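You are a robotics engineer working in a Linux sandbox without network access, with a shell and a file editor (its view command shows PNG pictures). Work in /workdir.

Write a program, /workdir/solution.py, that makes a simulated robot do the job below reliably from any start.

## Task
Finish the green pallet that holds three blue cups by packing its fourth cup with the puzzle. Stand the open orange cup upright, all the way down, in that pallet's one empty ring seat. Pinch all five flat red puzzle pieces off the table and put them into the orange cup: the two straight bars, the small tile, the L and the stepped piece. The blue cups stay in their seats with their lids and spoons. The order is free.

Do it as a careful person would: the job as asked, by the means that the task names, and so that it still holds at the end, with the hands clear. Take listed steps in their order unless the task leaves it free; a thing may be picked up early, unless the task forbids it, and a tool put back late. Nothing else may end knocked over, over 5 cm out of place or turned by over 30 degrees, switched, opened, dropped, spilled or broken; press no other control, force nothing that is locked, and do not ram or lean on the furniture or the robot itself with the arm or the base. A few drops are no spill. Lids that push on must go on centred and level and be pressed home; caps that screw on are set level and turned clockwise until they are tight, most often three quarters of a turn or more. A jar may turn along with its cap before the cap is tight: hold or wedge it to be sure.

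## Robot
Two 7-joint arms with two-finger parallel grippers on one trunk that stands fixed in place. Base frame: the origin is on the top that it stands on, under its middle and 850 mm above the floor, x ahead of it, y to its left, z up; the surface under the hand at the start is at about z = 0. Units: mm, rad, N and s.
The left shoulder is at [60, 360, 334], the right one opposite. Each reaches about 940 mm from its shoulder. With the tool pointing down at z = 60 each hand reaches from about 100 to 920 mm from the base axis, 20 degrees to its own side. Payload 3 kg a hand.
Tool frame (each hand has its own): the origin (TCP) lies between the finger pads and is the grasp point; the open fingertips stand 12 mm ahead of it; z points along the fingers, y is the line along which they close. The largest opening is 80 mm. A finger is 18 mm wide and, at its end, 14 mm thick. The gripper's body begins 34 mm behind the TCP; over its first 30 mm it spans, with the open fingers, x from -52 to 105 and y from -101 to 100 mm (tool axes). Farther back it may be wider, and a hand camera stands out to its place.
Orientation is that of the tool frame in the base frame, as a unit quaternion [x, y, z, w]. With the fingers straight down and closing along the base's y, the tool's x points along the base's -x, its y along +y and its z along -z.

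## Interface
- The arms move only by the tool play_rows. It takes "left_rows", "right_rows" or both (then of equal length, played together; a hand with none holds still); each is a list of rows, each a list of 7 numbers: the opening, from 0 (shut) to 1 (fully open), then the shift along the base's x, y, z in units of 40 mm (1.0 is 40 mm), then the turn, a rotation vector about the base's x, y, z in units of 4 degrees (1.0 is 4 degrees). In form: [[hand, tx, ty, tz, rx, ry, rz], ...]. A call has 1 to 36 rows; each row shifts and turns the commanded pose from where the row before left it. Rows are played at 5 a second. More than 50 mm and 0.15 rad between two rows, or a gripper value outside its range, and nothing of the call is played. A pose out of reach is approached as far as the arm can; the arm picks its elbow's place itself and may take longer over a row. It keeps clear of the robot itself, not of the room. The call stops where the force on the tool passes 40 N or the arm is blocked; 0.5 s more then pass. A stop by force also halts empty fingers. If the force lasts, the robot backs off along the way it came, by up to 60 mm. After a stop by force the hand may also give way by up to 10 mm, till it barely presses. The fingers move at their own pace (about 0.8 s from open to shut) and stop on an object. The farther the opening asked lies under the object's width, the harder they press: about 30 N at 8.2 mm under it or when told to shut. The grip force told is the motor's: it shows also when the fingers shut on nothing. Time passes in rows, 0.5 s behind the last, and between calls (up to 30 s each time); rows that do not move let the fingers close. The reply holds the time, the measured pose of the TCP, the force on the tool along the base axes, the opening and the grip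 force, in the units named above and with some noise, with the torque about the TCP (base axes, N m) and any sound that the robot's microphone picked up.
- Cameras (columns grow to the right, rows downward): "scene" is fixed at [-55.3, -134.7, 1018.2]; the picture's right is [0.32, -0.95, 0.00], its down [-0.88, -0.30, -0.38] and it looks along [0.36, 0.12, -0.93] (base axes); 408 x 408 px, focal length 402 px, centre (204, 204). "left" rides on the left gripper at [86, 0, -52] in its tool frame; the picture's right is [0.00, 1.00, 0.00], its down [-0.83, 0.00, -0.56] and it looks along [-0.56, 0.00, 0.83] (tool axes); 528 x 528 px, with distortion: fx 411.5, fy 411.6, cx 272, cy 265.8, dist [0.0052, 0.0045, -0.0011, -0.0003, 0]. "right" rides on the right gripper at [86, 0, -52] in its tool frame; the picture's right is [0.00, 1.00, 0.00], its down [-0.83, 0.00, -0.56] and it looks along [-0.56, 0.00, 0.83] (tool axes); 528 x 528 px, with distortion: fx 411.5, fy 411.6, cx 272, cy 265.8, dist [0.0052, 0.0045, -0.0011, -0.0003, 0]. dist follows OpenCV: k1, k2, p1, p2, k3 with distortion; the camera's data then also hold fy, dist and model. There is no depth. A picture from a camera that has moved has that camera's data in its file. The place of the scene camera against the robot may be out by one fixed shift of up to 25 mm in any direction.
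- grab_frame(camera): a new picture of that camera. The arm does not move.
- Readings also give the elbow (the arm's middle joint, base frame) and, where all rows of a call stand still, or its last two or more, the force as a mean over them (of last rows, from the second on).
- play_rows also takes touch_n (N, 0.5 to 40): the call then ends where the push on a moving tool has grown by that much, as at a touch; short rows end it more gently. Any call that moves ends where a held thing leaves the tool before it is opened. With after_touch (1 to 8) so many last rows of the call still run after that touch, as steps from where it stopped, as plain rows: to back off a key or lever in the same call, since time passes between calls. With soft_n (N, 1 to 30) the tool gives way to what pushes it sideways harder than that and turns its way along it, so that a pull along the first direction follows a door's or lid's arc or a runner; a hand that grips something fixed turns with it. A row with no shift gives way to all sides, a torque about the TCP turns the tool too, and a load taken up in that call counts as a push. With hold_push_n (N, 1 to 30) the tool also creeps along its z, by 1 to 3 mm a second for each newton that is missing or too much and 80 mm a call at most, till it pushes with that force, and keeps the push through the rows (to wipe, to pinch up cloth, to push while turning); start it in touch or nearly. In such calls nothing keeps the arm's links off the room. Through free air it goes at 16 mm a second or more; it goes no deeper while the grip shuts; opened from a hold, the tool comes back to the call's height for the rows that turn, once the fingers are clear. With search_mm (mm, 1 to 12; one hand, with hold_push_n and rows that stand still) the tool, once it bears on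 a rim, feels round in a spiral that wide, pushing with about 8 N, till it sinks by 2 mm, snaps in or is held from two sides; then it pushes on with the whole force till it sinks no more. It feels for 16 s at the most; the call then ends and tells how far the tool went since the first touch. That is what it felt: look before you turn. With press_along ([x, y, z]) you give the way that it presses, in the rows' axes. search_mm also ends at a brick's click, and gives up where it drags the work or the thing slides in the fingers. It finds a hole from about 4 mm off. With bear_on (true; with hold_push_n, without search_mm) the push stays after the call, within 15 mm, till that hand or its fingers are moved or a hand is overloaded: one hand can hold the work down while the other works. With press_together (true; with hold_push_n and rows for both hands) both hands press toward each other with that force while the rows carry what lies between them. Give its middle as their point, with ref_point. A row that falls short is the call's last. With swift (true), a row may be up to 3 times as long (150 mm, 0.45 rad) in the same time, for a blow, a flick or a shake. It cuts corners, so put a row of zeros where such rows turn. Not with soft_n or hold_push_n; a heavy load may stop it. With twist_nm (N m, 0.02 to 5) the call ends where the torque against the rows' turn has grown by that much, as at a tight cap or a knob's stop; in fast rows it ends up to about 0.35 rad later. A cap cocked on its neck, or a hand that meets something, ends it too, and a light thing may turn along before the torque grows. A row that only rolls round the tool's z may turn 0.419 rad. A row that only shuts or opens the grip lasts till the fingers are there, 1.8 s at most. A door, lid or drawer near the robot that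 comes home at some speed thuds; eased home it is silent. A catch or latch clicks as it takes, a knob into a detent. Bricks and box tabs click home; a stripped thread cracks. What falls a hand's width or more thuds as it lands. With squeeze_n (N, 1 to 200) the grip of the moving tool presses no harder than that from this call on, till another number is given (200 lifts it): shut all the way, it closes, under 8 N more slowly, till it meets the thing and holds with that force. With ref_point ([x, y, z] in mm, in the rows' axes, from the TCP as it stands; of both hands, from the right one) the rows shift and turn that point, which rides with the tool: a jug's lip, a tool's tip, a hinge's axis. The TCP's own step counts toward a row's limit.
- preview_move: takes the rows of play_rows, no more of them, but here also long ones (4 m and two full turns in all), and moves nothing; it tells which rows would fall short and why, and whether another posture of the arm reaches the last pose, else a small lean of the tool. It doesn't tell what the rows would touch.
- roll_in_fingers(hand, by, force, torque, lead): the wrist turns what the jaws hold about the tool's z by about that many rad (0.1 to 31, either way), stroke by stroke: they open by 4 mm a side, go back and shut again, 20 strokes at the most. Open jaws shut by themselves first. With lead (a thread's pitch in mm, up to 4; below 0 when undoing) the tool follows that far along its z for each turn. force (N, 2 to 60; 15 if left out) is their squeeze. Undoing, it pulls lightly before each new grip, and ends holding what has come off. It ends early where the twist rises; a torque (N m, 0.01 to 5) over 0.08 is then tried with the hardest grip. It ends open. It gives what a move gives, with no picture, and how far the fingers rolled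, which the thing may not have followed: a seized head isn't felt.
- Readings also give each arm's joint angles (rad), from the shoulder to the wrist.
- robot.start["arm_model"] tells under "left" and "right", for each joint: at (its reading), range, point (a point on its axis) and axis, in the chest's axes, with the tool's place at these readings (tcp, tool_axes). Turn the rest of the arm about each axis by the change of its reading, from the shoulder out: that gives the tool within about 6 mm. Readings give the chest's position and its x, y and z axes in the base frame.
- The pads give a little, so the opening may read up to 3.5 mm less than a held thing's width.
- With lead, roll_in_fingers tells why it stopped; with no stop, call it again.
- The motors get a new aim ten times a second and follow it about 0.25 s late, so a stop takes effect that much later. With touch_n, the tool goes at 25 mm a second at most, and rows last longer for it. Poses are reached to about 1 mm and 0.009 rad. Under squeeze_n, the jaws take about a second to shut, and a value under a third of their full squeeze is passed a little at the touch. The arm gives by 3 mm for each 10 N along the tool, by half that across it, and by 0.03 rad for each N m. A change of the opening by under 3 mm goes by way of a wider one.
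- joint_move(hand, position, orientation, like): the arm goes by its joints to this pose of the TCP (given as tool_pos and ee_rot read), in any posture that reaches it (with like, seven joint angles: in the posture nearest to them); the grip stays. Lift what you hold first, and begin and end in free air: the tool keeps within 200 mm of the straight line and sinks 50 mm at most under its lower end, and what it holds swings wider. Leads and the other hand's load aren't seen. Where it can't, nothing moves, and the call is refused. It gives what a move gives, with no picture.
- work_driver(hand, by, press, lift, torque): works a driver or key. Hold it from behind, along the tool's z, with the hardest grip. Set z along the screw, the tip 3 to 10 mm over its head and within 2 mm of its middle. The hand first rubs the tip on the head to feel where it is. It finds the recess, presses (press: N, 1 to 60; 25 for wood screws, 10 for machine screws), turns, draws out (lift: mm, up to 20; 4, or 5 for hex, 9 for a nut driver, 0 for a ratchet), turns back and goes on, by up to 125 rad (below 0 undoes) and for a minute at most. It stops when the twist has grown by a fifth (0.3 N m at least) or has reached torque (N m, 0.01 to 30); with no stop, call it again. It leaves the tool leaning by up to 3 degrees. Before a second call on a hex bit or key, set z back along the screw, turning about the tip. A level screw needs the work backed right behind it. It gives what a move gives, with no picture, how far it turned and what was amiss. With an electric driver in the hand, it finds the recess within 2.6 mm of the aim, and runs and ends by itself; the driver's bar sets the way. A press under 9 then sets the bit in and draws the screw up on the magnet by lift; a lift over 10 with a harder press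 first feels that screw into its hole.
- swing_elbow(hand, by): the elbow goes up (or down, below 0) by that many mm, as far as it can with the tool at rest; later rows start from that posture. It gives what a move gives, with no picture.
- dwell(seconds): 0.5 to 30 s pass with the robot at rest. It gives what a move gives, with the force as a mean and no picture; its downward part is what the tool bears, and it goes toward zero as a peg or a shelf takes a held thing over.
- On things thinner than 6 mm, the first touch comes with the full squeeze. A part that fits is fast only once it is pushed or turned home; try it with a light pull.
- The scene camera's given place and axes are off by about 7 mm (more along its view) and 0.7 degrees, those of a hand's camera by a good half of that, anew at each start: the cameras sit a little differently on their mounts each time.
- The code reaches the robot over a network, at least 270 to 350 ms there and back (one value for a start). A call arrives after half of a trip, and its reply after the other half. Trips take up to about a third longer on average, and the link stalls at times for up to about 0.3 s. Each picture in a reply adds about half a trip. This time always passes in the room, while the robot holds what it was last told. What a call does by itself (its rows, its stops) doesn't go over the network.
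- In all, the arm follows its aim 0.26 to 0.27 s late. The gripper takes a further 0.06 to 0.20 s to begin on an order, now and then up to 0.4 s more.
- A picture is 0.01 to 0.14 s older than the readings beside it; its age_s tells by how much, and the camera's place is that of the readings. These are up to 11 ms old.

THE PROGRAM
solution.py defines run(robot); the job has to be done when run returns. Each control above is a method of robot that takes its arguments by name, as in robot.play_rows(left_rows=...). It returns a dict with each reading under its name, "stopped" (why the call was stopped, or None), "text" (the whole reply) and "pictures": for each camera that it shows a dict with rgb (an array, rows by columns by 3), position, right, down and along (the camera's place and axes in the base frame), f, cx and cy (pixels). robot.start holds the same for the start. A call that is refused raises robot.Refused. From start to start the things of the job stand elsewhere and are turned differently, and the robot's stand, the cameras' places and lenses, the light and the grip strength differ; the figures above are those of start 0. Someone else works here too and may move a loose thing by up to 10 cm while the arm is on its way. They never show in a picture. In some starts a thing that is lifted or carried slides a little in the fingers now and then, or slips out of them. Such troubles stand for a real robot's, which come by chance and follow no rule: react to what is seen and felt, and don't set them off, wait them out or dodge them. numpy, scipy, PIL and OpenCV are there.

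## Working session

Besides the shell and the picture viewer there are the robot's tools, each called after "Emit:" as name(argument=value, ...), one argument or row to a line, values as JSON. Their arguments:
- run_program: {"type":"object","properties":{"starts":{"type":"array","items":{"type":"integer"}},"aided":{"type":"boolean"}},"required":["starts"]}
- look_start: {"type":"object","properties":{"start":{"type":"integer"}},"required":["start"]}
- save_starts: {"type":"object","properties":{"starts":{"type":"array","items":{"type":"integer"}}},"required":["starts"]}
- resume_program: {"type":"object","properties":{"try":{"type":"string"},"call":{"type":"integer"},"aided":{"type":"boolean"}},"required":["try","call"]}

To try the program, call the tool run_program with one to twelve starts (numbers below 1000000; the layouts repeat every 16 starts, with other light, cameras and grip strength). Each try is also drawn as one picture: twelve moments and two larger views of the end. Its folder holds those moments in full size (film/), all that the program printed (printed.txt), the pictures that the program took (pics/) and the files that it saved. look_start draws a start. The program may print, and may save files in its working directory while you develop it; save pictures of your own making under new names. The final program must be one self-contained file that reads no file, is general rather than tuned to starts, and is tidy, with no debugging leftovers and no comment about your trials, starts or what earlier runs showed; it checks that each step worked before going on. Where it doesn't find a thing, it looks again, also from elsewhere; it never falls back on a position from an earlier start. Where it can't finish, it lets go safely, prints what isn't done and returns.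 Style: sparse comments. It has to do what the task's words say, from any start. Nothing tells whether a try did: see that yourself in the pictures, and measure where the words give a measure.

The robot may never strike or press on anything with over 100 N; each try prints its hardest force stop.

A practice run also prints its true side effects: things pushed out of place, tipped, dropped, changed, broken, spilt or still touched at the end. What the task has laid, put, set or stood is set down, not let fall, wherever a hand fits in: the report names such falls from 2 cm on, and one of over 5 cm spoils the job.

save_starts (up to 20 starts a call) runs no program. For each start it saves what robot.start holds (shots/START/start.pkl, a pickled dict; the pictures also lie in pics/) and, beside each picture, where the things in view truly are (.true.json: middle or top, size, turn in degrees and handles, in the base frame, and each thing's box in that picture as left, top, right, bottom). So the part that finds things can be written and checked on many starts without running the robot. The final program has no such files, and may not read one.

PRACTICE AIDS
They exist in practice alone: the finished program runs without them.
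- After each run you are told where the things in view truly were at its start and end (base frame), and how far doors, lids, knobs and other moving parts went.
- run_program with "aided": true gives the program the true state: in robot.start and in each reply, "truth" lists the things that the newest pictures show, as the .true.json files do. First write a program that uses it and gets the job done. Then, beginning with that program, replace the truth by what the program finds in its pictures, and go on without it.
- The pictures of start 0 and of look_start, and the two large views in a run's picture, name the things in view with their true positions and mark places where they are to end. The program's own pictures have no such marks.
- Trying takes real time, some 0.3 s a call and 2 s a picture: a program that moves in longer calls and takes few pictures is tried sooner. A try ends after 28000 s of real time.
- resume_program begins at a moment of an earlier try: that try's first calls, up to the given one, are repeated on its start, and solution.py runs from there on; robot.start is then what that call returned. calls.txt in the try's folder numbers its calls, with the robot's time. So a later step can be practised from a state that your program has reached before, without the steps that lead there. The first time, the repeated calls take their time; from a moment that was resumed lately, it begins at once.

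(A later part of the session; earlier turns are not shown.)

View /workdir/tmp/rightall.png

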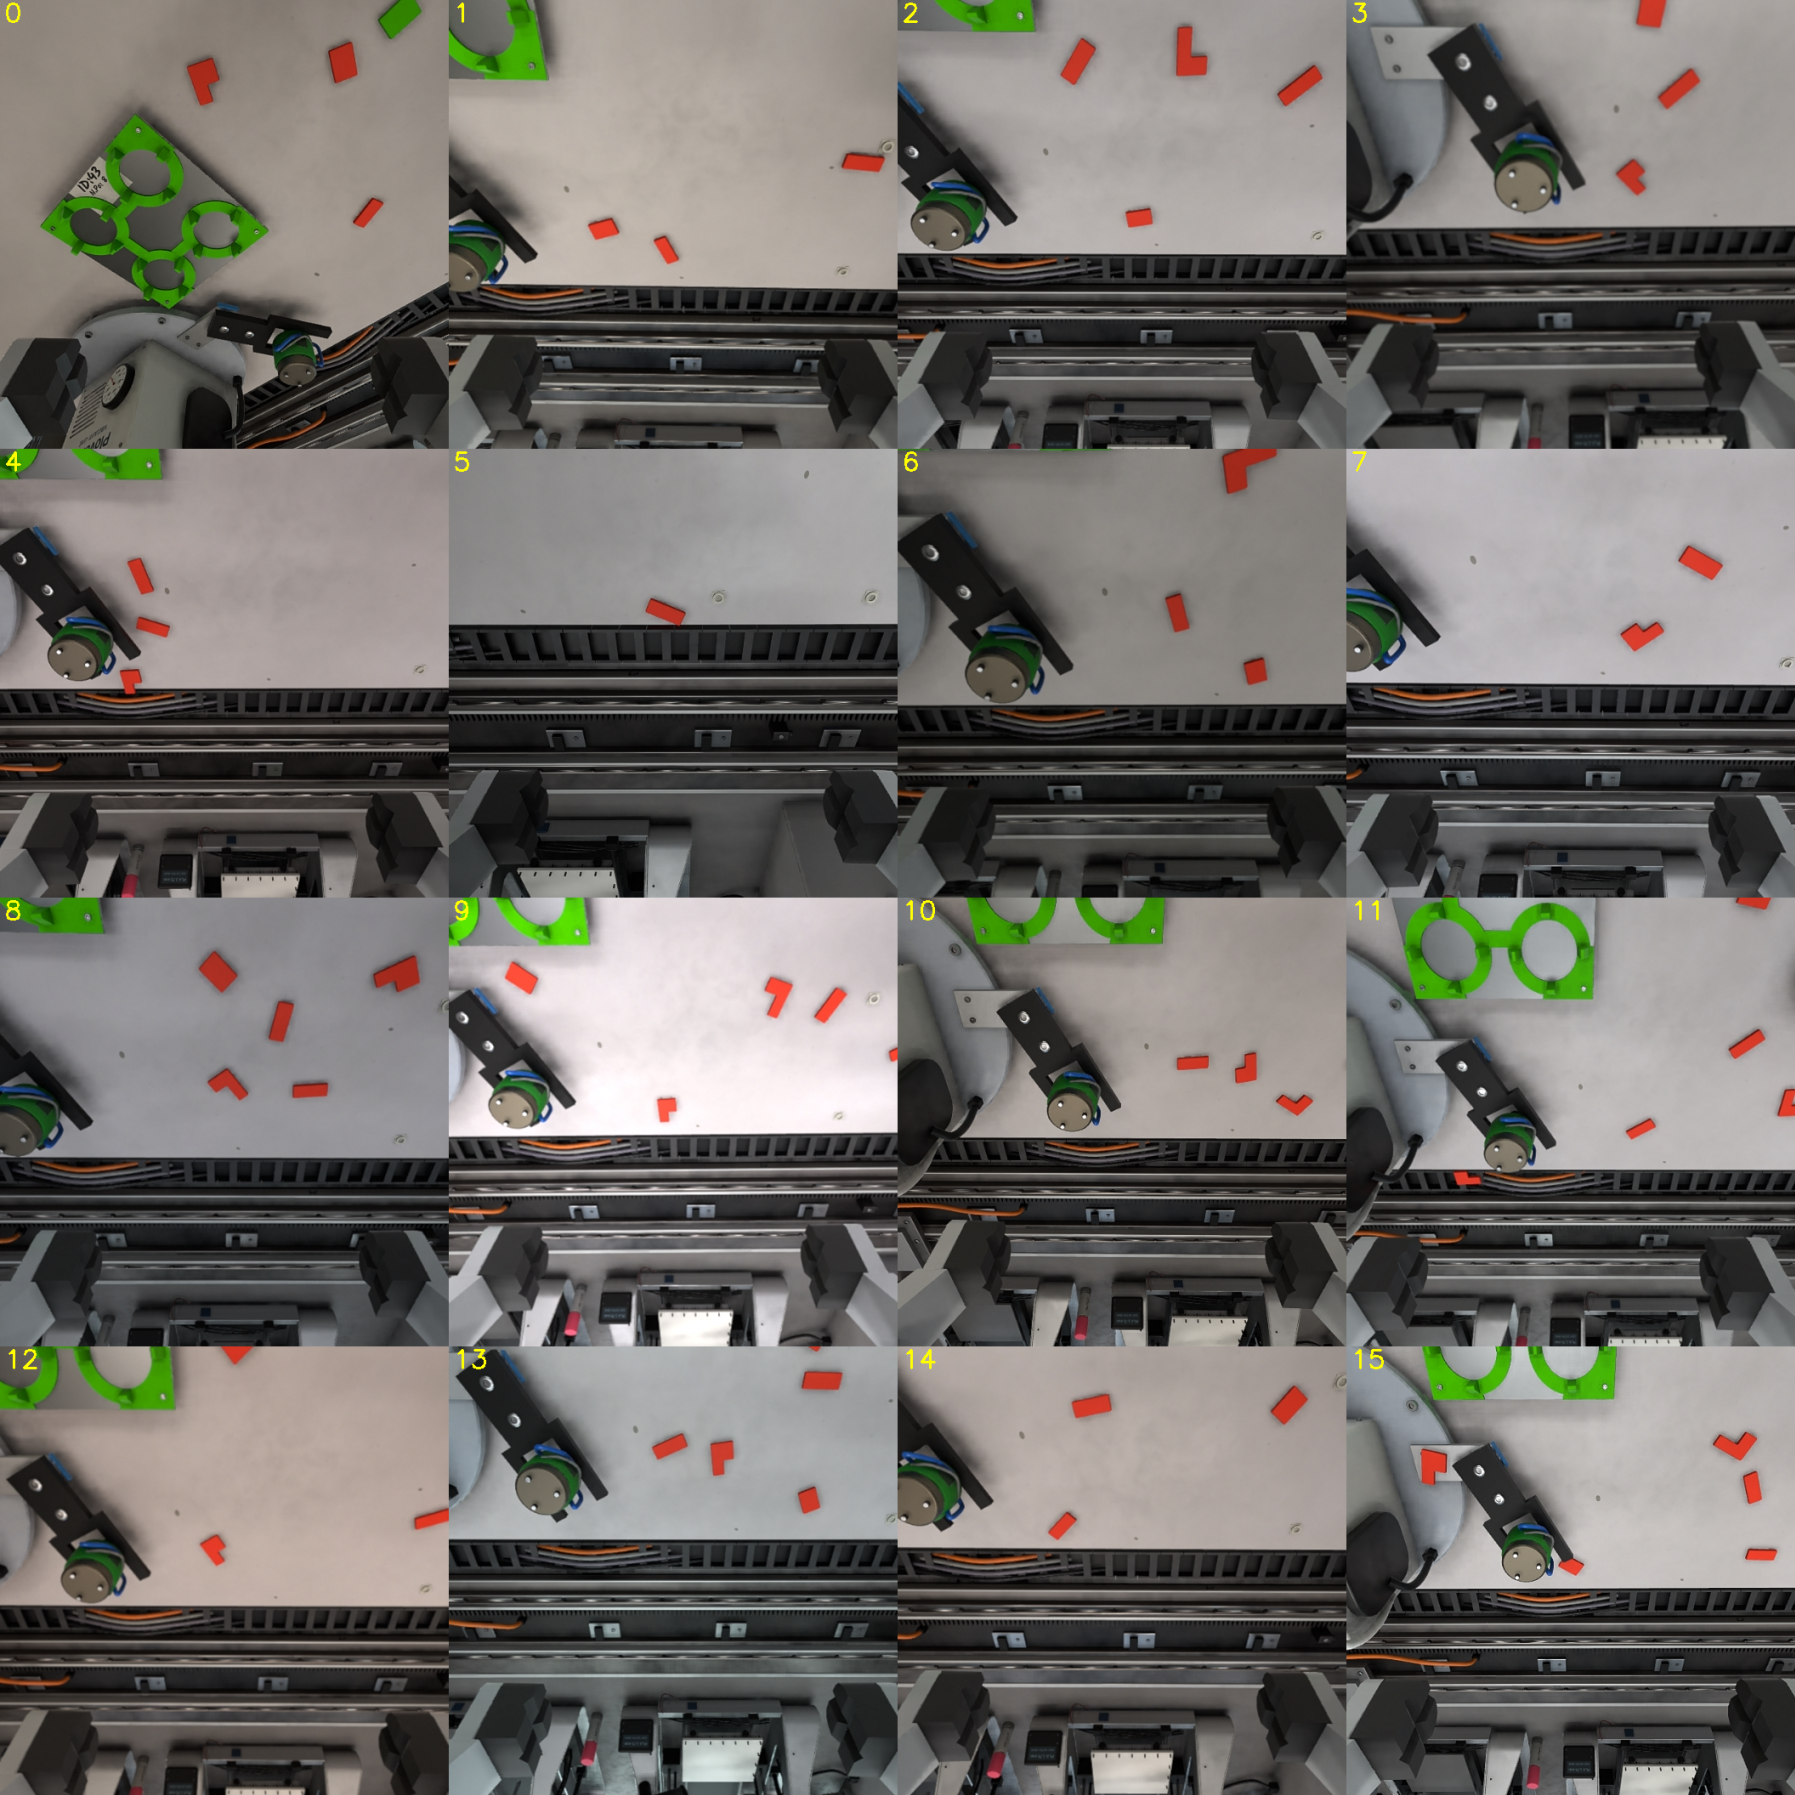

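Emit:
look_start(
  start=15,
)

```text
time_s: 0.0
left_tool_pos: [564.8, -53.3, 368.1]
left_ee_rot: [0.0, 1.0, 0.0, 0.0]
left_contact_force: [0.3, -0.1, -0.6]
left_torque: [0.02, -0.02, -0.01]
left_finger_gap: 79.8
left_gripper_force: 0.0
left_joint angles: [0.565, 0.305, 0.14, 1.569, -0.044, 1.269, 0.712]
left_elbow: [198.7, 257.7, 613.0]
right_tool_pos: [376.5, -542.6, 416.3]
right_ee_rot: [0.0, 1.0, 0.0, 0.0]
right_contact_force: [0.1, -1.1, 0.6]
right_torque: [0.03, 0.02, -0.03]
right_finger_gap: 80.2
right_gripper_force: 0.1
right_joint angles: [-0.457, -0.616, -0.054, 2.438, -0.031, 1.318, -0.492]
right_elbow: [-46.0, -313.9, 640.8]
chest position: [-0.0, -0.2, 333.8]
chest axes: [[1.0, -0.0002, 0.0], [0.0002, 1.0, 0.0], [0.0, 0.0, 1.0]]
pictures: runs/003_start15/pics/000_scene.png, runs/003_start15/pics/000_right.png, runs/003_start15/pics/000_left.png
```

Emit:
save_starts(
  starts=[16,27,31,36,43,47,1003,1007,5000,5001,999983,999995],
)

```text
shots/16: start.pkl, pics/000_scene.true.json, pics/000_right.true.json, pics/000_left.true.json
shots/27: start.pkl, pics/000_scene.true.json, pics/000_right.true.json, pics/000_left.true.json
shots/31: start.pkl, pics/000_scene.true.json, pics/000_right.true.json, pics/000_left.true.json
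shots/36: start.pkl, pics/000_scene.true.json, pics/000_right.true.json, pics/000_left.true.json
shots/43: start.pkl, pics/000_scene.true.json, pics/000_right.true.json, pics/000_left.true.json
shots/47: start.pkl, pics/000_scene.true.json, pics/000_right.true.json, pics/000_left.true.json
shots/1003: start.pkl, pics/000_scene.true.json, pics/000_right.true.json, pics/000_left.true.json
shots/1007: start.pkl, pics/000_scene.true.json, pics/000_right.true.json, pics/000_left.true.json
shots/5000: start.pkl, pics/000_scene.true.json, pics/000_right.true.json, pics/000_left.true.json
shots/5001: start.pkl, pics/000_scene.true.json, pics/000_right.true.json, pics/000_left.true.json
shots/999983: start.pkl, pics/000_scene.true.json, pics/000_right.true.json, pics/000_left.true.json
shots/999995: start.pkl, pics/000_scene.true.json, pics/000_right.true.json, pics/000_left.true.json
```

```bash
cd /workdir; cat > lib0.py <<'EOF'
import time, pickle
import numpy as np
from scipy.spatial.transform import Rotation as Rot

CAM_T = np.array([86., 0, -52])
CAM_R = np.array([[0, 1, 0], [-0.8267, 0, -0.5626], [-0.5626, 0, 0.8267]]).T


def down(yaw_deg):
    return Rot.from_euler('z', yaw_deg, degrees=True).as_matrix() @ np.diag([-1., 1, -1])


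class Bot:
    def __init__(s, robot):
        s.r = robot
        s.last = robot.start
        s.open = {'left': 1.0, 'right': 1.0}

    def pose(s, h):
        return np.array(s.last[h + '_tool_pos']), Rot.from_quat(s.last[h + '_ee_rot']).as_matrix()

    def play(s, h, rows, **kw):
        t = time.time()
        s.last = s.r.play_rows(**{h + '_rows': rows}, **kw)
        print('  play', h, len(rows), 'rt %.1f' % (time.time() - t), 't', s.last['time_s'], list(s.last['pictures']), s.last['stopped'], s.last[h + '_tool_pos'], s.last[h + '_contact_force'], s.last[h + '_finger_gap'])
        return s.last

    def move(s, h, p, R=None, op=None, step=40, **kw):
        if op is not None:
            s.open[h] = op
        p0, R0 = s.pose(h)
        R = R0 if R is None else R
        d = np.asarray(p, float) - p0
        w = Rot.from_matrix(R @ R0.T).as_rotvec()
        n = int(max(1, np.ceil(np.linalg.norm(d) / step), np.ceil(np.linalg.norm(w) / 0.14)))
        rows = [[s.open[h], *(d / n / 40), *(np.degrees(w) / n / 4)]] * n
        rows = [[float(v) for v in r] for r in rows]
        for i in range(0, n, 36):
            s.play(h, rows[i:i + 36], **kw)
            if s.last['stopped']:
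                break
        return s.last

    def look(s, h, target, dist, yaw, elev):
        # camera looks at target from azimuth yaw, elev degrees below the horizontal
        R = Rot.from_euler('z', yaw, degrees=True).as_matrix() @ Rot.from_euler('y', elev - 55.76, degrees=True).as_matrix() @ np.diag([-1., 1, -1])
        a = R @ CAM_R[:, 2]
        p = np.asarray(target, float) - a * dist - R @ CAM_T
        print('look', np.round(p))
        return s.move(h, p, R)
EOF
cat > mk.sh <<'EOF'
#!/bin/bash
cat "$@" > /workdir/solution.py
EOF
chmod +x mk.sh
cat > e1.py <<'EOF'

def run(robot):
    b = Bot(robot)
    print(robot.start.keys())
    cup = [411, -6, 48]
    seat = [453, 234, 27]
    b.move('right', [350, -450, 400], down(0))
    print(b.last['text'])
    b.look('left', cup, 300, -60, 70)
    b.look('left', cup, 260, -60, 40)
    b.look('left', cup, 260, -60, 56)
    b.move('left', [430, 100, 330], down(-40))
    b.look('left', seat, 330, 0, 75)
    b.look('left', seat, 300, 40, 56)
    b.move('left', [400, 300, 350], down(0))
    b.look('right', cup, 300, 60, 30)
    b.look('right', cup, 250, 60, 15)
    b.move('right', [400, -200, 300], down(0))
    b.look('right', [480, -600, 50], 400, -50, 50)
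    b.look('right', [480, -650, 50], 400, -90, 56)
    t = time.time()
    r = robot.grab_frame(camera='scene')
    print(time.time() - t, r.keys(), r['text'])
    r = robot.preview_move(right_rows=[[1, 10, 0, 0, 0, 0, 0], [1, 10, 0, 0, 0, 0, 0]])
    print(r.keys(), r['text'])
    r = robot.preview_move(right_rows=[[1, 0, 0, 0, 0, 0, -20]]*4)
    print(r.keys(), r['text'])
    r = robot.preview_move(right_rows=[[1, 0, 0, 0, 0, 0, 5]]*4)
    print(r.keys(), r['text'])
EOF
./mk.sh lib0.py e1.py
```

```text
(no output)
```

Emit:
run_program(
  starts=[2],
  aided=true,
)

```text
start 2: the program ran to its end; ended at 29 s after 17 calls; force stops 0; side effects: none; picture: runs/005_start2/film.png
truly, at the start (base frame, mm): cup middle [411.0, -6.0, 48.0], turned -152.0 degrees; loaded pallet front right seat top [453.0, 234.0, 27.0], turned -90.0 degrees; L-shaped puzzle piece middle [376.0, -303.0, 3.0], turned 3.0 degrees; stepped puzzle piece middle [203.0, -235.0, 3.0], turned -72.0 degrees; puzzle tile middle [577.0, -353.0, 3.0], turned 100.0 degrees; puzzle bar middle [409.0, -185.0, 3.0], turned 133.0 degrees; puzzle bar middle [386.0, -420.0, 3.0], turned -36.0 degrees; coffee spoon middle [596.0, 196.0, 92.0], turned -66.0 degrees; lid stopper middle [555.0, 224.0, 131.0], turned to 0.0 degrees (shut 0.0, open 80.0); suction tool middle [525.0, -558.0, 60.0], turned -152.0 degrees; cup lid middle [570.0, 237.0, 119.0], turned -54.0 degrees; cup middle [572.0, 228.0, 75.0], turned -54.0 degrees; cup pallet middle [250.0, -555.0, 25.0], turned -90.0 degrees; cup lid middle [450.0, 338.0, 119.0], turned 141.0 degrees
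truly, at the end (base frame, mm): cup middle [411.0, -6.0, 48.0], turned -152.0 degrees; loaded pallet front right seat top [453.0, 234.0, 27.0], turned -90.0 degrees; stepped puzzle piece middle [203.0, -235.0, 3.0], turned -72.0 degrees; puzzle tile middle [577.0, -353.0, 3.0], turned 100.0 degrees; puzzle bar middle [409.0, -185.0, 3.0], turned 133.0 degrees; puzzle bar middle [386.0, -420.0, 3.0], turned -36.0 degrees; cup lid middle [450.0, 338.0, 119.0], turned 141.0 degrees; suction tool middle [525.0, -558.0, 60.0], turned -152.0 degrees; lid stopper middle [555.0, 224.0, 131.0], turned to 0.0 degrees (shut 0.0, open 80.0); cup middle [446.0, 346.0, 75.0], turned 141.0 degrees; lid stopper middle [578.0, 329.0, 131.0], turned to 0.0 degrees (shut 0.0, open 80.0); cup lid middle [565.0, 342.0, 119.0], turned 74.0 degrees; cup lid middle [570.0, 237.0, 119.0], turned -54.0 degrees; coffee spoon middle [596.0, 196.0, 92.0], turned -66.0 degrees; cup middle [572.0, 228.0, 75.0], turned -54.0 degrees; cup pallet middle [510.0, 288.0, 25.0], turned -90.0 degrees
truly, parts that move: lid stopper turns from 0 (shut) to 80 (open) degrees: 0 at the start, 0 to 0 on the way, 0 at the end; lid stopper turns from 0 (shut) to 80 (open) degrees: 0 at the start, 0 to 0 on the way, 0 at the end; lid stopper turns from 0 (shut) to 80 (open) degrees: 0 at the start, 0 to 0 on the way, 0 at the end
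1]
left_finger_gap: 80.1
left_gripper_force: 0.0
left_joint angles: [0.557, 0.124, 0.077, 1.759, -0.01, 1.26, 0.637]
left_elbow: [161.9, 290.5, 634.5]
right_tool_pos: [349.8, -449.8, 401.0]
right_ee_rot: [-0.001, 1.0, 0.0, 0.001]
right_contact_force: [-0.7, 0.6, 1.3]
right_torque: [0.03, -0.01, 0.02]
right_finger_gap: 80.1
right_gripper_force: 0.1
right_joint angles: [-0.096, -0.843, -0.157, 2.611, -0.119, 1.367, -0.178]
right_elbow: [-120.5, -356.2, 606.0]
right joints allow a turn about the tool's z of: [3.491, -4.363]
chest position: [0.1, -0.1, 334.2]
chest axes: [[1.0, 0.0, 0.0], [0.0, 1.0, 0.0], [0.0, 0.0, 1.0]]
look [395.  22. 258.]
  play left 8 rt 1.5 t 3.9 [] None [393.8, 22.6, 259.8] [-0.2, 0.1, 0.9] 80.1
look [360.  83. 188.]
  play left 4 rt 1.0 t 5.6 [] None [360.6, 82.1, 188.0] [0.6, 0.4, -0.5] 80.1
look [381.  46. 211.]
  play left 2 rt 1.4 t 7.0 [] None [381.3, 46.2, 210.3] [-0.4, -0.8, -0.5] 80.1
  play left 4 rt 1.0 t 8.7 [] None [428.2, 100.0, 330.9] [-0.6, 0.7, 0.0] 80.1
look [432. 234. 268.]
  play left 6 rt 1.4 t 10.8 [] None [432.4, 233.1, 268.1] [0.5, 1.2, 1.2] 80.1
look [390. 181. 223.]
  play left 6 rt 1.9 t 12.9 [] None [391.5, 182.1, 222.9] [-0.1, 0.0, 0.4] 80.1
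  play left 6 rt 1.4 t 15.0 [] None [399.5, 299.3, 350.0] [-0.4, -0.5, 0.4] 80.1
look [ 331. -144.  189.]
  play right 10 rt 1.9 t 18.2 [] None [331.0, -144.3, 188.4] [0.0, 1.0, 0.7] 80.1
look [ 340. -129.  129.]
  play right 2 rt 1.4 t 19.5 [] None [340.4, -128.5, 129.5] [-0.6, -0.5, -0.4] 80.1
  play right 9 rt 1.9 t 22.2 [] None [399.1, -200.7, 298.8] [0.8, -0.3, -0.8] 80.1
look [ 373. -473.  313.]
  play right 7 rt 1.5 t 24.6 [] None [373.5, -472.1, 312.9] [0.7, 0.7, 0.1] 80.1
look [ 480. -512.  329.]
  play right 6 rt 2.1 t 26.8 [] None [479.6, -512.8, 330.2] [-0.2, 0.2, -1.3] 80.1
1.1148276329040527 dict_keys(['stopped', 'text', 'taken', 'truth', 'pictures']) taken
dict_keys(['stopped', 'text', 'right hand would fall short', 'truth', 'pictures']) right hand would fall short: row 1, 2 (row 1: joint 1 at its end (1 is at the shoulder); short by 72.0 mm and 0.0 rad; no clear posture reaches the last pose from here)
dict_keys(['stopped', 'text', 'right hand would fall short', 'truth', 'pictures']) right hand would fall short: row 2, 3, 4 (row 2: joint 2, 7 at its end (1 is at the shoulder); short by 1.0 mm and 0.977 rad; another posture of the arm reaches the last pose)
dict_keys(['stopped', 'text', 'every row is in reach', 'truth', 'pictures']) every row is in reach
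```

```bash
cd /workdir; python3 -c "
import pickle, numpy as np, json
for i in [0,16,11,27,43,1003,999995,15,31,47,1007,999983,4,36,8,5000]:
    s=pickle.load(open(f'shots/{i}/start.pkl','rb'))
    t=json.load(open(f'shots/{i}/pics/000_scene.true.json'))
    print('==',i,i%16,'L',s['left_tool_pos'],'cam',s['pictures']['scene']['position'], s['pictures']['scene']['f'], s['pictures']['left']['f'],s['pictures']['right']['f'],s['pictures']['left']['rgb'].shape, end=' ')
    o=[]
    for h in t['things']:
        n=h['name']
        c=h.get('centre',h.get('top'))
        if n=='cup' and c[2]>60: continue
        if n=='cup' or 'stepped' in n:
          o.append('%s(%d,%d,%d|%d)'%(n[:7],*c,h['yaw']))
    print(' '.join(o))
"
```

```text
== 0 0 L [485.2, 8.7, 336.0] cam [ -55.3 -134.7 1018.2] 402.1 411.5 411.5 (528, 528, 3) cup(215,-57,48|-48) stepped(397,-428,3|-162)
== 16 0 L [529.6, -17.5, 395.7] cam [ 174.5   36.2 1077. ] 403.1 411.5 411.5 (528, 528, 3) cup(215,-57,48|-48) stepped(397,-428,3|-162)
== 11 11 L [485.0, -11.2, 308.9] cam [ 411.5 -311.9 1223.8] 416.2 411.5 411.5 (528, 528, 3) cup(342,-169,48|88) stepped(664,-660,-5|-86)
== 27 11 L [479.6, -73.2, 396.5] cam [ 525.1  -77.1 1205.3] 352.3 411.5 411.5 (528, 528, 3) cup(342,-169,48|88) stepped(664,-660,-5|-86)
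== 43 11 L [604.1, -18.2, 332.5] cam [ 468.9 -541.  1171. ] 320.7 411.5 411.5 (528, 528, 3) cup(342,-169,48|88) stepped(664,-660,-5|-86)
== 1003 11 L [647.6, -8.1, 327.8] cam [ 299.6 -166.5 1226.3] 388.6 411.5 411.5 (528, 528, 3) cup(342,-169,48|88) stepped(664,-660,-5|-86)
== 999995 11 L [533.3, -54.3, 343.4] cam [ 169.4 -279.4 1210. ] 353.3 411.5 411.5 (528, 528, 3) cup(342,-169,48|88) stepped(664,-660,-5|-86)
== 15 15 L [564.8, -53.3, 368.1] cam [ 550.6 -537.9 1082.4] 334.6 411.5 411.5 (528, 528, 3) cup(280,-95,48|-159) stepped(430,-719,41|166)
== 31 15 L [551.7, -32.1, 350.1] cam [ 507.9 -345.4 1129.5] 416.2 411.5 411.5 (528, 528, 3) cup(280,-95,48|-159) stepped(430,-719,41|166)
== 47 15 L [482.8, -47.4, 398.2] cam [ 111.8 -231.3 1117. ] 334.6 411.5 411.5 (528, 528, 3) cup(280,-95,48|-159) stepped(430,-719,41|166)
== 1007 15 L [478.2, -82.8, 367.8] cam [ 625.7 -232.5 1466.1] 466.9 411.5 411.5 (528, 528, 3) cup(280,-95,48|-159) stepped(430,-719,41|166)
== 999983 15 L [549.3, -89.6, 308.0] cam [ 488.3 -398.7 1126.5] 354.4 411.5 411.5 (528, 528, 3) cup(280,-95,48|-159) stepped(430,-719,41|166)
== 4 4 L [484.5, -27.1, 338.4] cam [ 564.3 -289.8 1155.9] 400.7 411.5 411.5 (528, 528, 3) cup(440,-63,48|-7) stepped(626,-584,3|-177)
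== 36 4 L [556.5, -61.9, 330.4] cam [ 191.   -54.4 1166.2] 484.4 411.5 411.5 (528, 528, 3) cup(440,-63,48|-7) stepped(626,-584,3|-177)
== 8 8 L [576.9, 37.1, 401.5] cam [  35.3   53.5 1007.7] 494.8 411.5 411.5 (528, 528, 3) cup(340,-17,48|-20) stepped(398,-217,3|116)
== 5000 8 L [556.5, -61.5, 357.8] cam [ 178.1   77.9 1051.7] 480.1 411.5 411.5 (528, 528, 3) cup(340,-17,48|-20) stepped(398,-217,3|116)
```

```bash
cd /workdir; cat > e1.py <<'EOF'

def run(robot):
    b = Bot(robot)
    cup = [411, -6, 48]
    seat = [453, 234, 27]
    def L(h,*a):
        b.look(h,*a)
        b.play(h,[[b.open[h],0,0,0,0,0,0]])
        robot.grab_frame(camera=h)
    b.move('right', [350, -450, 400], down(0))
    L('left', cup, 300, -60, 70)
    L('left', cup, 260, -60, 40)
    L('left', cup, 260, -60, 56)
    b.move('left', [430, 100, 330], down(-40))
    L('left', seat, 330, 0, 75)
    L('left', seat, 300, 40, 56)
    L('left', seat, 260, 40, 35)
    b.move('left', [400, 300, 350], down(0))
    L('right', cup, 300, 60, 30)
    L('right', cup, 250, 60, 15)
    b.move('right', [400, -200, 300], down(0))
    L('right', [480, -600, 50], 400, -50, 50)
    L('right', [480, -650, 50], 400, -90, 56)
    L('right', [480, -680, 80], 550, -90, 40)
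    # the right hand looks at the left one
    b.move('right', [350, -300, 300], down(45))
    b.move('left', [450, 50, 250], down(90), op=0.25)
    L('right', [450, 50, 290], 300, 90, 0)
    b.move('left', [450, 50, 250], down(0), op=0.25)
    robot.grab_frame(camera='right')
    b.move('left', [450, 50, 250], down(-90), op=0.25)
    b.play('left',[[0.25,0,0,0,0,0,0]])
    robot.grab_frame(camera='right')
    robot.grab_frame(camera='left')
    robot.grab_frame(camera='scene')
EOF
./mk.sh lib0.py e1.py
```

```text
(no output)
```

Emit:
run_program(
  starts=[2],
  aided=true,
)

```text
start 2: the program ran to its end; ended at 72 s after 49 calls; force stops 0; side effects: none; picture: runs/006_start2/film.png
truly, at the start (base frame, mm): cup middle [411.0, -6.0, 48.0], turned -152.0 degrees; loaded pallet front right seat top [453.0, 234.0, 27.0], turned -90.0 degrees; L-shaped puzzle piece middle [376.0, -303.0, 3.0], turned 3.0 degrees; stepped puzzle piece middle [203.0, -235.0, 3.0], turned -72.0 degrees; puzzle tile middle [577.0, -353.0, 3.0], turned 100.0 degrees; puzzle bar middle [409.0, -185.0, 3.0], turned 133.0 degrees; puzzle bar middle [386.0, -420.0, 3.0], turned -36.0 degrees; coffee spoon middle [596.0, 196.0, 92.0], turned -66.0 degrees; lid stopper middle [555.0, 224.0, 131.0], turned to 0.0 degrees (shut 0.0, open 80.0); suction tool middle [525.0, -558.0, 60.0], turned -152.0 degrees; cup lid middle [570.0, 237.0, 119.0], turned -54.0 degrees; cup middle [572.0, 228.0, 75.0], turned -54.0 degrees; cup pallet middle [250.0, -555.0, 25.0], turned -90.0 degrees; cup lid middle [450.0, 338.0, 119.0], turned 141.0 degrees
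truly, at the end (base frame, mm): cup middle [411.0, -6.0, 48.0], turned -152.0 degrees; loaded pallet front right seat top [453.0, 234.0, 27.0], turned -90.0 degrees; L-shaped puzzle piece middle [376.0, -303.0, 3.0], turned 3.0 degrees; stepped puzzle piece middle [203.0, -235.0, 3.0], turned -72.0 degrees; puzzle bar middle [409.0, -185.0, 3.0], turned 133.0 degrees; puzzle bar middle [386.0, -420.0, 3.0], turned -36.0 degrees; lid stopper middle [555.0, 224.0, 131.0], turned to 0.0 degrees (shut 0.0, open 80.0); coffee spoon middle [596.0, 196.0, 92.0], turned -66.0 degrees; cup lid middle [570.0, 237.0, 119.0], turned -54.0 degrees; cup middle [572.0, 228.0, 75.0], turned -54.0 degrees; cup lid middle [450.0, 338.0, 119.0], turned 141.0 degrees; lid stopper middle [459.0, 357.0, 131.0], turned to 0.0 degrees (shut 0.0, open 80.0); lid stopper middle [578.0, 329.0, 131.0], turned to 0.0 degrees (shut 0.0, open 80.0); cup pallet middle [510.0, 288.0, 25.0], turned -90.0 degrees; puzzle tile middle [270.0, -86.0, 3.0], turned -90.0 degrees; cup lid middle [565.0, 342.0, 119.0], turned 74.0 degrees
truly, parts that move: lid stopper turns from 0 (shut) to 80 (open) degrees: 0 at the start, 0 to 0 on the way, 0 at the end; lid stopper turns from 0 (shut) to 80 (open) degrees: 0 at the start, 0 to 0 on the way, 0 at the end; lid stopper turns from 0 (shut) to 80 (open) degrees: 0 at the start, 0 to 0 on the way, 0 at the end; lid stopper turns from 0 (shut) to 80 (open) degrees: 0 at the start, 0 to 0 on the way, 0 at the end
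211.]
  play left 2 rt 0.9 t 10.4 [] None [381.3, 46.2, 210.4] [0.8, -0.1, 0.2] 80.1
  play left 1 rt 0.9 t 11.5 [] None [380.9, 45.5, 211.3] [0.3, -0.2, 0.3] 80.1
  play left 4 rt 1.2 t 13.7 [] None [429.8, 100.3, 330.6] [0.1, 0.5, -1.4] 80.1
look [432. 234. 268.]
  play left 6 rt 1.4 t 15.9 [] None [431.8, 234.5, 267.8] [-0.2, -0.2, 0.2] 80.1
  play left 1 rt 1.1 t 17.1 [] None [432.0, 234.7, 267.6] [0.4, 0.0, 0.0] 80.1
look [390. 181. 223.]
  play left 6 rt 1.4 t 19.7 [] None [390.6, 180.6, 222.5] [-0.2, -0.5, -0.1] 80.1
  play left 1 rt 0.7 t 20.9 [] None [390.6, 180.5, 222.6] [0.1, 0.5, -0.2] 80.1
look [366. 161. 158.]
  play left 3 rt 1.3 t 23.1 [] None [365.2, 160.4, 159.1] [-0.7, 0.5, 0.1] 80.1
  play left 1 rt 0.7 t 24.2 [] None [365.3, 160.6, 159.0] [-0.5, -0.7, -0.3] 80.1
  play left 6 rt 1.8 t 26.9 [] None [400.6, 299.5, 351.0] [-0.3, 0.3, -0.2] 80.1
look [ 331. -144.  189.]
  play right 10 rt 2.5 t 30.1 [] None [330.3, -144.6, 188.6] [-0.5, -0.6, -0.3] 80.1
  play right 1 rt 0.7 t 31.2 [] None [330.2, -144.3, 188.7] [-0.4, 0.9, 0.3] 80.1
look [ 340. -129.  129.]
  play right 2 rt 1.0 t 33.2 [] None [339.9, -128.3, 130.1] [0.5, -0.6, 0.7] 80.1
  play right 1 rt 1.0 t 34.4 [] None [339.9, -128.2, 130.0] [-0.3, 0.2, -0.6] 80.1
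  play right 9 rt 1.8 t 37.6 [] None [401.6, -203.0, 299.1] [0.6, 0.0, -0.1] 80.1
look [ 373. -473.  313.]
  play right 7 rt 1.6 t 40.0 [] None [370.3, -471.6, 312.0] [-0.1, -0.7, 0.1] 80.1
  play right 1 rt 1.3 t 41.1 [] None [370.5, -471.1, 312.0] [0.1, -0.6, -0.5] 80.1
look [ 480. -512.  329.]
  play right 6 rt 1.5 t 43.9 [] None [480.5, -511.7, 330.3] [-0.2, 0.8, 0.1] 80.1
  play right 1 rt 0.7 t 45.0 [] None [480.4, -511.5, 330.3] [-0.3, 0.5, -0.5] 80.1
look [ 480. -356.  407.]
  play right 5 rt 1.5 t 47.6 [] None [479.8, -355.6, 408.1] [0.0, -0.4, 0.0] 80.1
  play right 1 rt 0.7 t 48.7 [] None [480.0, -356.1, 407.7] [0.0, -0.3, 0.9] 80.1
  play right 17 rt 2.7 t 53.5 [] None [352.2, -299.8, 299.9] [0.7, 0.4, 0.2] 80.1
  play left 12 rt 2.8 t 57.3 [] None [448.9, 50.8, 249.0] [0.5, -0.4, 0.3] 19.8
look [ 450. -159.  332.]
  play right 9 rt 1.7 t 60.0 [] None [449.8, -159.5, 331.2] [0.9, -0.4, 0.4] 80.1
  play right 1 rt 1.1 t 61.1 [] None [449.8, -159.6, 331.1] [0.1, 0.0, -0.5] 80.1
  play left 12 rt 2.1 t 65.0 [] None [450.6, 50.2, 249.9] [-0.8, -1.2, 0.1] 19.8
  play left 12 rt 2.1 t 69.0 [] None [449.3, 50.0, 250.3] [0.6, -0.2, 0.7] 19.8
  play left 1 rt 0.7 t 70.1 [] None [449.3, 50.0, 250.3] [0.0, -0.3, 0.4] 19.8
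```

```bash
cd /workdir; ls runs/006_start2 runs/006_start2/pics runs/006_start2/film; cat > mont.py <<'EOF'
import sys, cv2, numpy as np
def mont(files, out, cols=3, sc=1.0):
    ims=[]
    for f in files:
        im=cv2.imread(f) if isinstance(f,str) else f
        im=cv2.resize(im,(int(528*sc),int(528*sc*im.shape[0]/im.shape[1])),interpolation=cv2.INTER_AREA if sc<1 else cv2.INTER_CUBIC)
        if isinstance(f,str): cv2.putText(im,f.split('/')[-1][:-4],(3,14),0,0.45,(0,255,255),1)
        ims.append(im)
    H=max(i.shape[0] for i in ims)
    ims=[np.pad(i,((0,H-i.shape[0]),(0,0),(0,0))) for i in ims]
    while len(ims)%cols: ims.append(np.zeros_like(ims[0]))
    cv2.imwrite(out,np.vstack([np.hstack(ims[i:i+cols]) for i in range(0,len(ims),cols)]))
if __name__=='__main__':
    mont(sys.argv[4:],sys.argv[1],int(sys.argv[2]),float(sys.argv[3]))
EOF
f=($(ls runs/006_start2/pics/*.png | grep -v 000_)); python3 mont.py tmp/m.png 3 1 ${f[@]:0:9};  python3 mont.py tmp/m2.png 3 1 ${f[@]:9:6}; grep -m3 -n "" runs/006_start2/calls.txt
```

```text
runs/006_start2:
calls.txt
film
film.png
pics
printed.txt
solution.py

runs/006_start2/film:
00_0s.png
01_5s.png
02_16s.png
03_22s.png
04_27s.png
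05_33s.png
06_46s.png
07_54s.png
08_60s.png
09_66s.png
10_72s.png
11_72s.png

runs/006_start2/pics:
000_left.json
000_left.png
000_right.json
000_right.png
000_scene.json
000_scene.png
005_left.json
005_left.png
008_left.json
008_left.png
012_left.json
012_left.png
017_left.json
017_left.png
020_left.json
020_left.png
024_left.json
024_left.png
029_right.json
029_right.png
033_right.json
033_right.png
038_right.json
038_right.png
041_right.json
041_right.png
045_right.json
045_right.png
052_right.json
052_right.png
054_right.json
054_right.png
058_right.json
058_right.png
059_left.json
059_left.png
061_scene.json
061_scene.png
1:1 1.4 s play_rows
2:2 4.0 s play_rows
3:3 5.1 s play_rows
```

View /workdir/tmp/m.png

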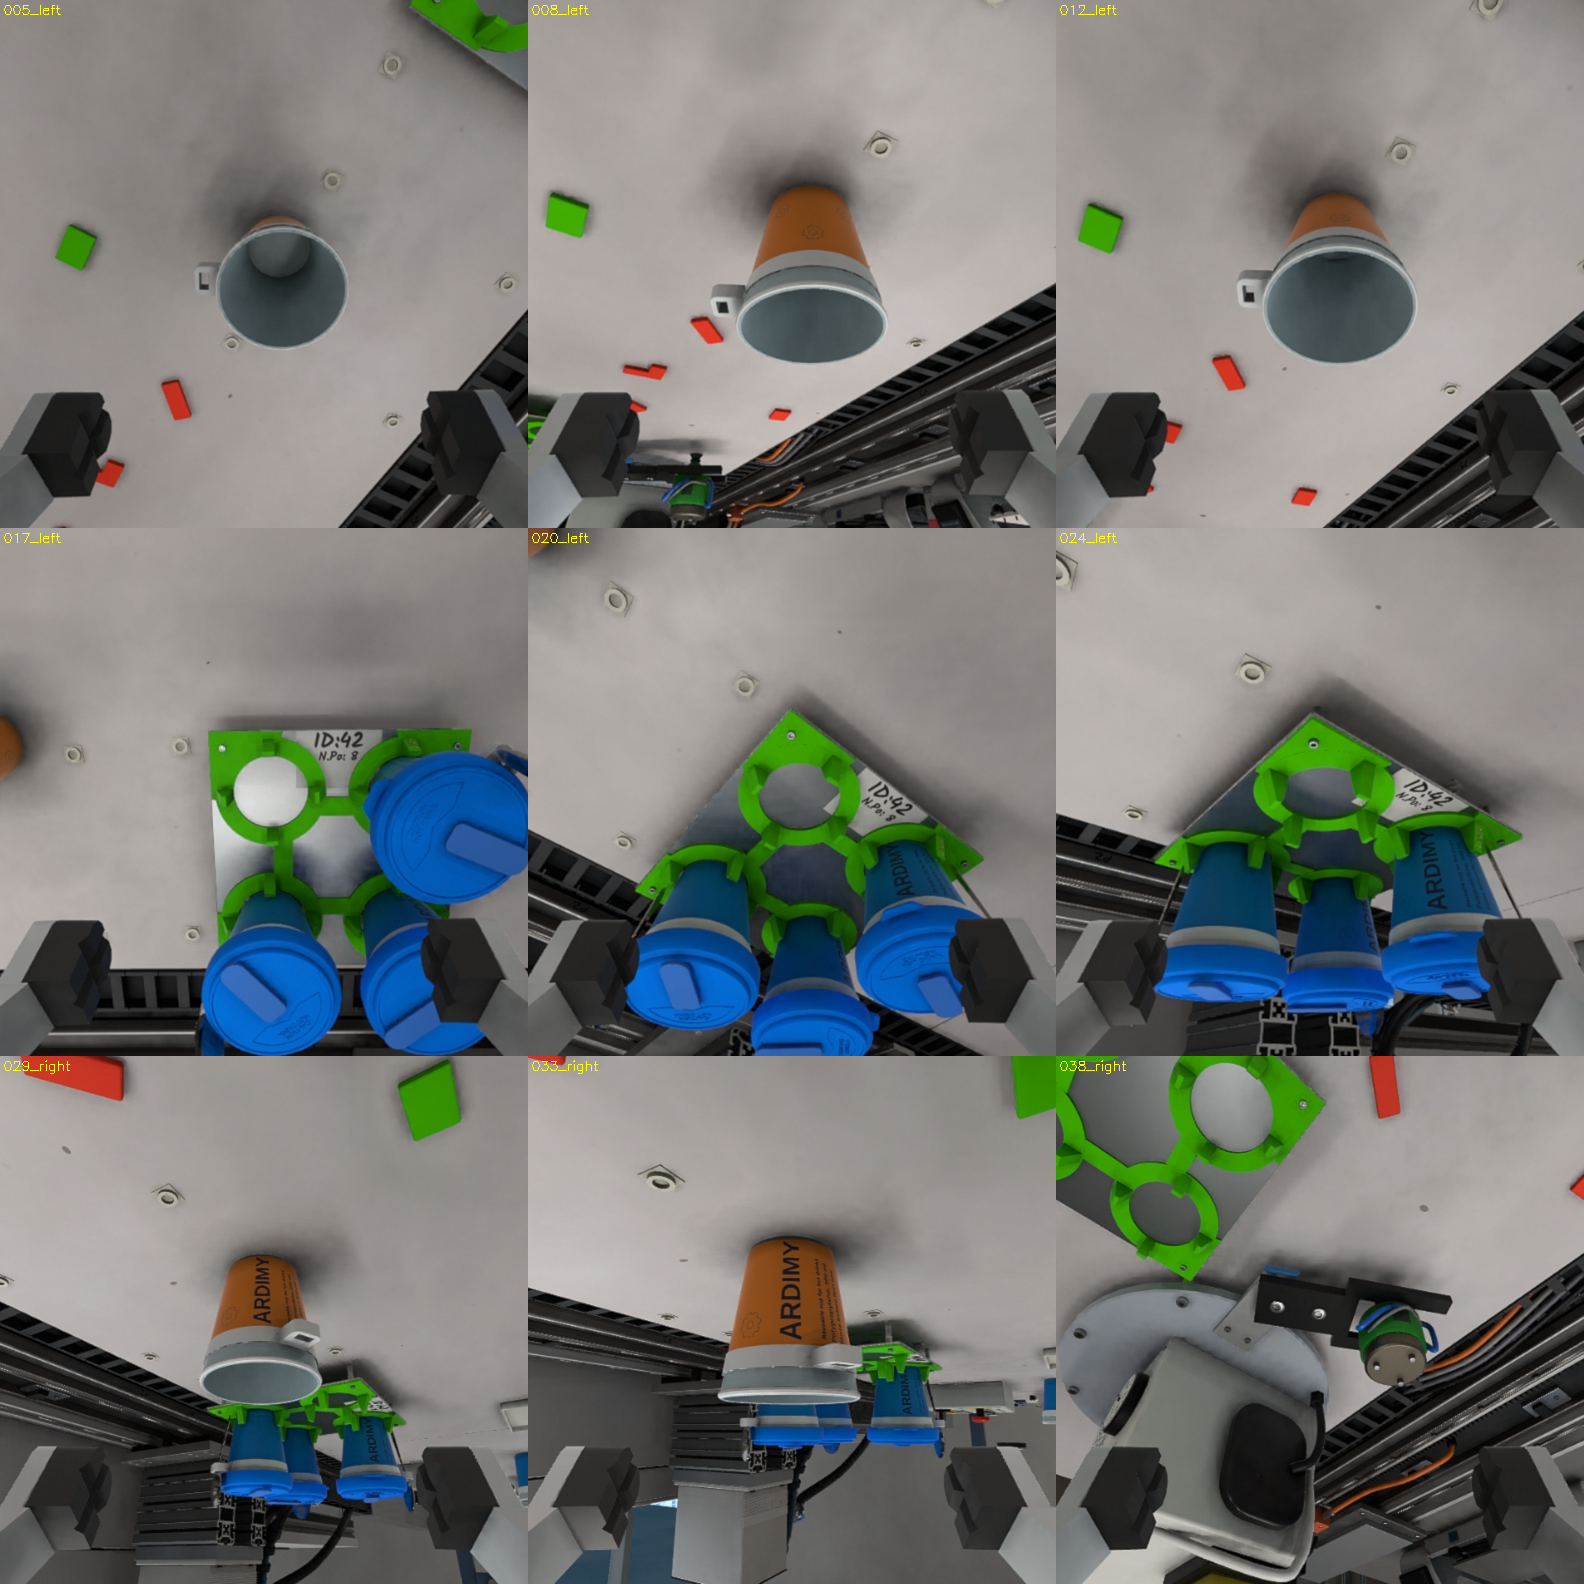

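View /workdir/tmp/m2.png

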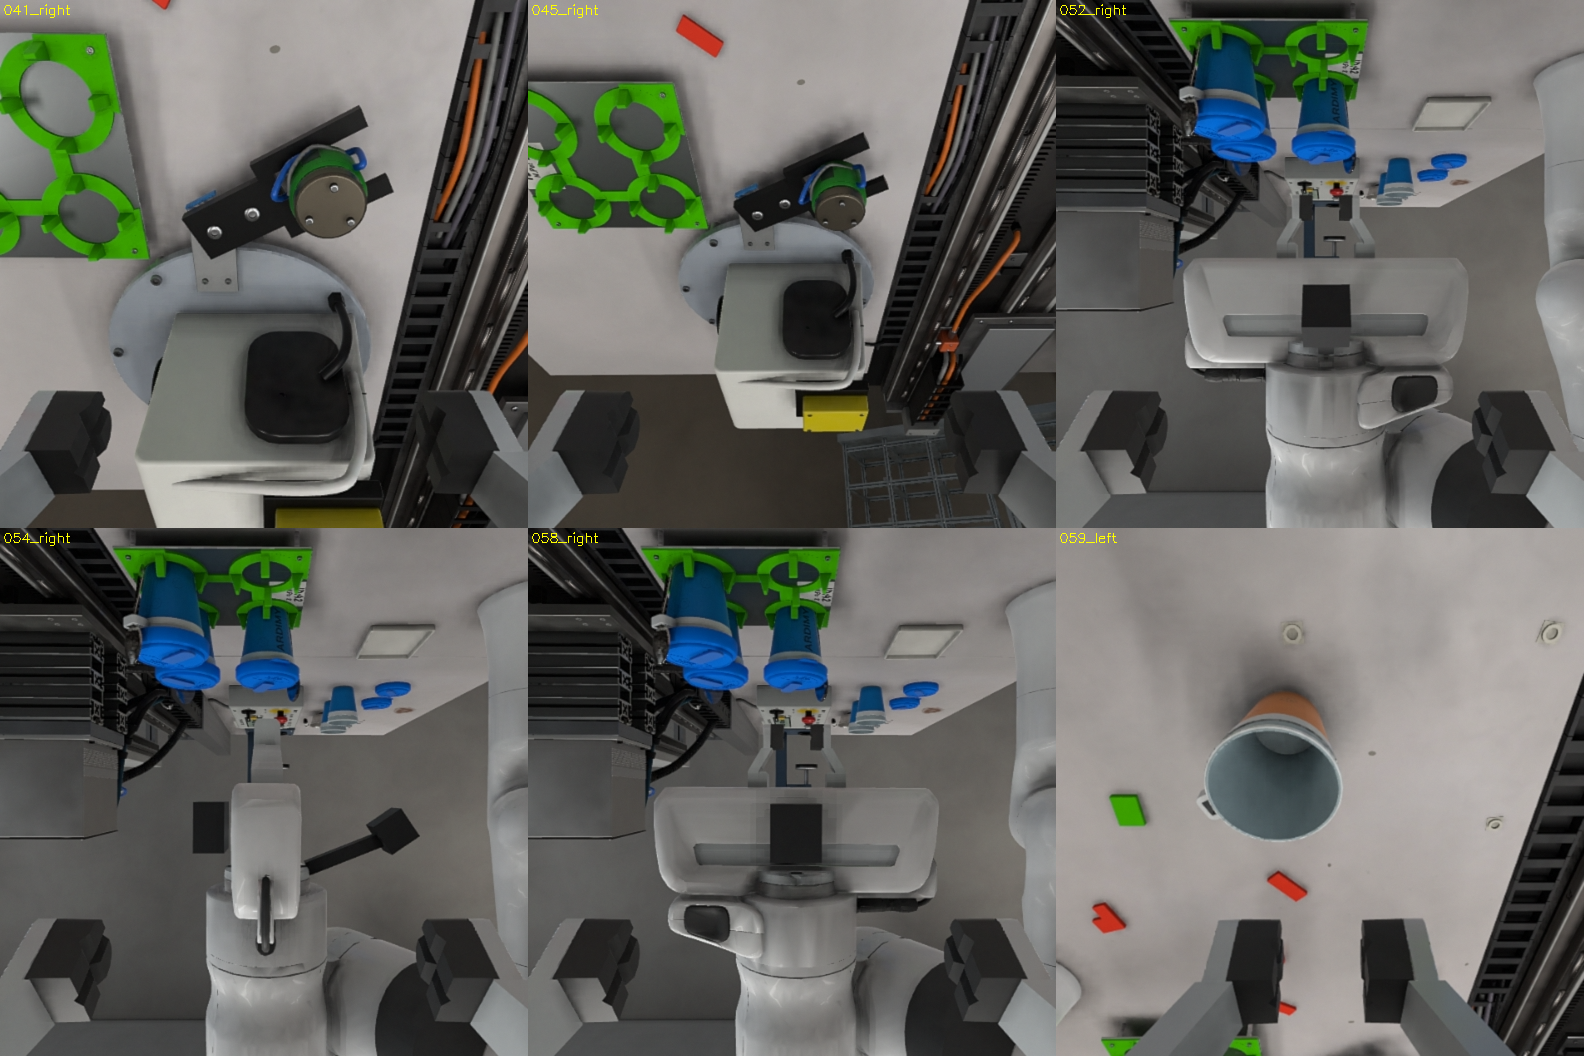

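```bash
cd /workdir; cat > geo.py <<'EOF'
import json, cv2, numpy as np
def load(path):
    c=json.load(open(path[:-4]+'.json')); c['rgb']=cv2.imread(path)[:,:,::-1].copy(); return c
def KD(c):
    return np.array([[c['f'],0,c['cx']],[0,c.get('fy',c['f']),c['cy']],[0,0,1.]]), np.array(c.get('dist',[0]*5),float)
def RC(c):
    R=np.array([c['right'],c['down'],c['along']],float); u,s,v=np.linalg.svd(R); return u@v
def proj(c,P):
    K,D=KD(c); R=RC(c); Q=(np.asarray(P,float).reshape(-1,3)-c['position'])@R.T
    return cv2.projectPoints(Q,np.zeros(3),np.zeros(3),K,D)[0].reshape(-1,2)
def ray(c,uv):
    K,D=KD(c); n=cv2.undistortPoints(np.asarray(uv,float).reshape(-1,1,2),K,D).reshape(-1,2)
    return np.c_[n,np.ones(len(n))]@RC(c)
def hit(c,uv,z):
    d=ray(c,uv); p=np.array(c['position']); return p+d*((z-p[2])/d[:,2])[:,None]
def planeview(c,o,ex,ey,xr,yr,s=4,grid=10):
    xs=np.arange(xr[0],xr[1],1/s); ys=np.arange(yr[0],yr[1],1/s)
    X,Y=np.meshgrid(xs,ys); P=np.array(o,float)+X[...,None]*np.array(ex)+Y[...,None]*np.array(ey)
    uv=proj(c,P).reshape(*X.shape,2).astype(np.float32)-0.5
    im=cv2.remap(c['rgb'][:,:,::-1].copy(),uv[...,0],uv[...,1],cv2.INTER_CUBIC)
    if grid:
        ov=im.copy()
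        for x in range(int(np.ceil(xr[0]/grid))*grid,int(xr[1]),grid):
            u=int((x-xr[0])*s); cv2.line(ov,(u,0),(u,len(ys)),(0,255,255),1); cv2.putText(im,str(x),(u+1,10),0,0.35,(0,0,255),1); cv2.putText(ov,str(x),(u+1,10),0,0.35,(0,0,255),1)
        for y in range(int(np.ceil(yr[0]/grid))*grid,int(yr[1]),grid):
            v=int((y-yr[0])*s); cv2.line(ov,(0,v),(len(xs),v),(0,255,255),1); cv2.putText(im,str(y),(1,v-1),0,0.35,(0,0,255),1); cv2.putText(ov,str(y),(1,v-1),0,0.35,(0,0,255),1)
        im=cv2.addWeighted(im,0.75,ov,0.25,0)
    return im
EOF
python3 -c "
from geo import *
d='runs/006_start2/pics/'
c=load(d+'033_right.png'); a=np.radians(60)
i1=planeview(c,[411,-6,0],[-np.sin(a),np.cos(a),0],[0,0,-1],(-60,70),(-110,20),6)
c=load(d+'058_right.png')
i2=planeview(c,[449.3,50,250.3],[1,0,0],[0,0,-1],(-65,65),(-110,20),6)
c=load(d+'054_right.png')
i3=planeview(c,[450.6,50,250],[-1,0,0],[0,0,-1],(-130,130),(-240,20),3,20)
c=load(d+'017_left.png')
i4=planeview(c,[453,234,29],[1,0,0],[0,-1,0],(-65,65),(-65,65),6)
cv2.imwrite('tmp/m.png',np.vstack([np.hstack([i1,i2]),np.hstack([i3,i4])]))
"
```

```text
(no output)
```

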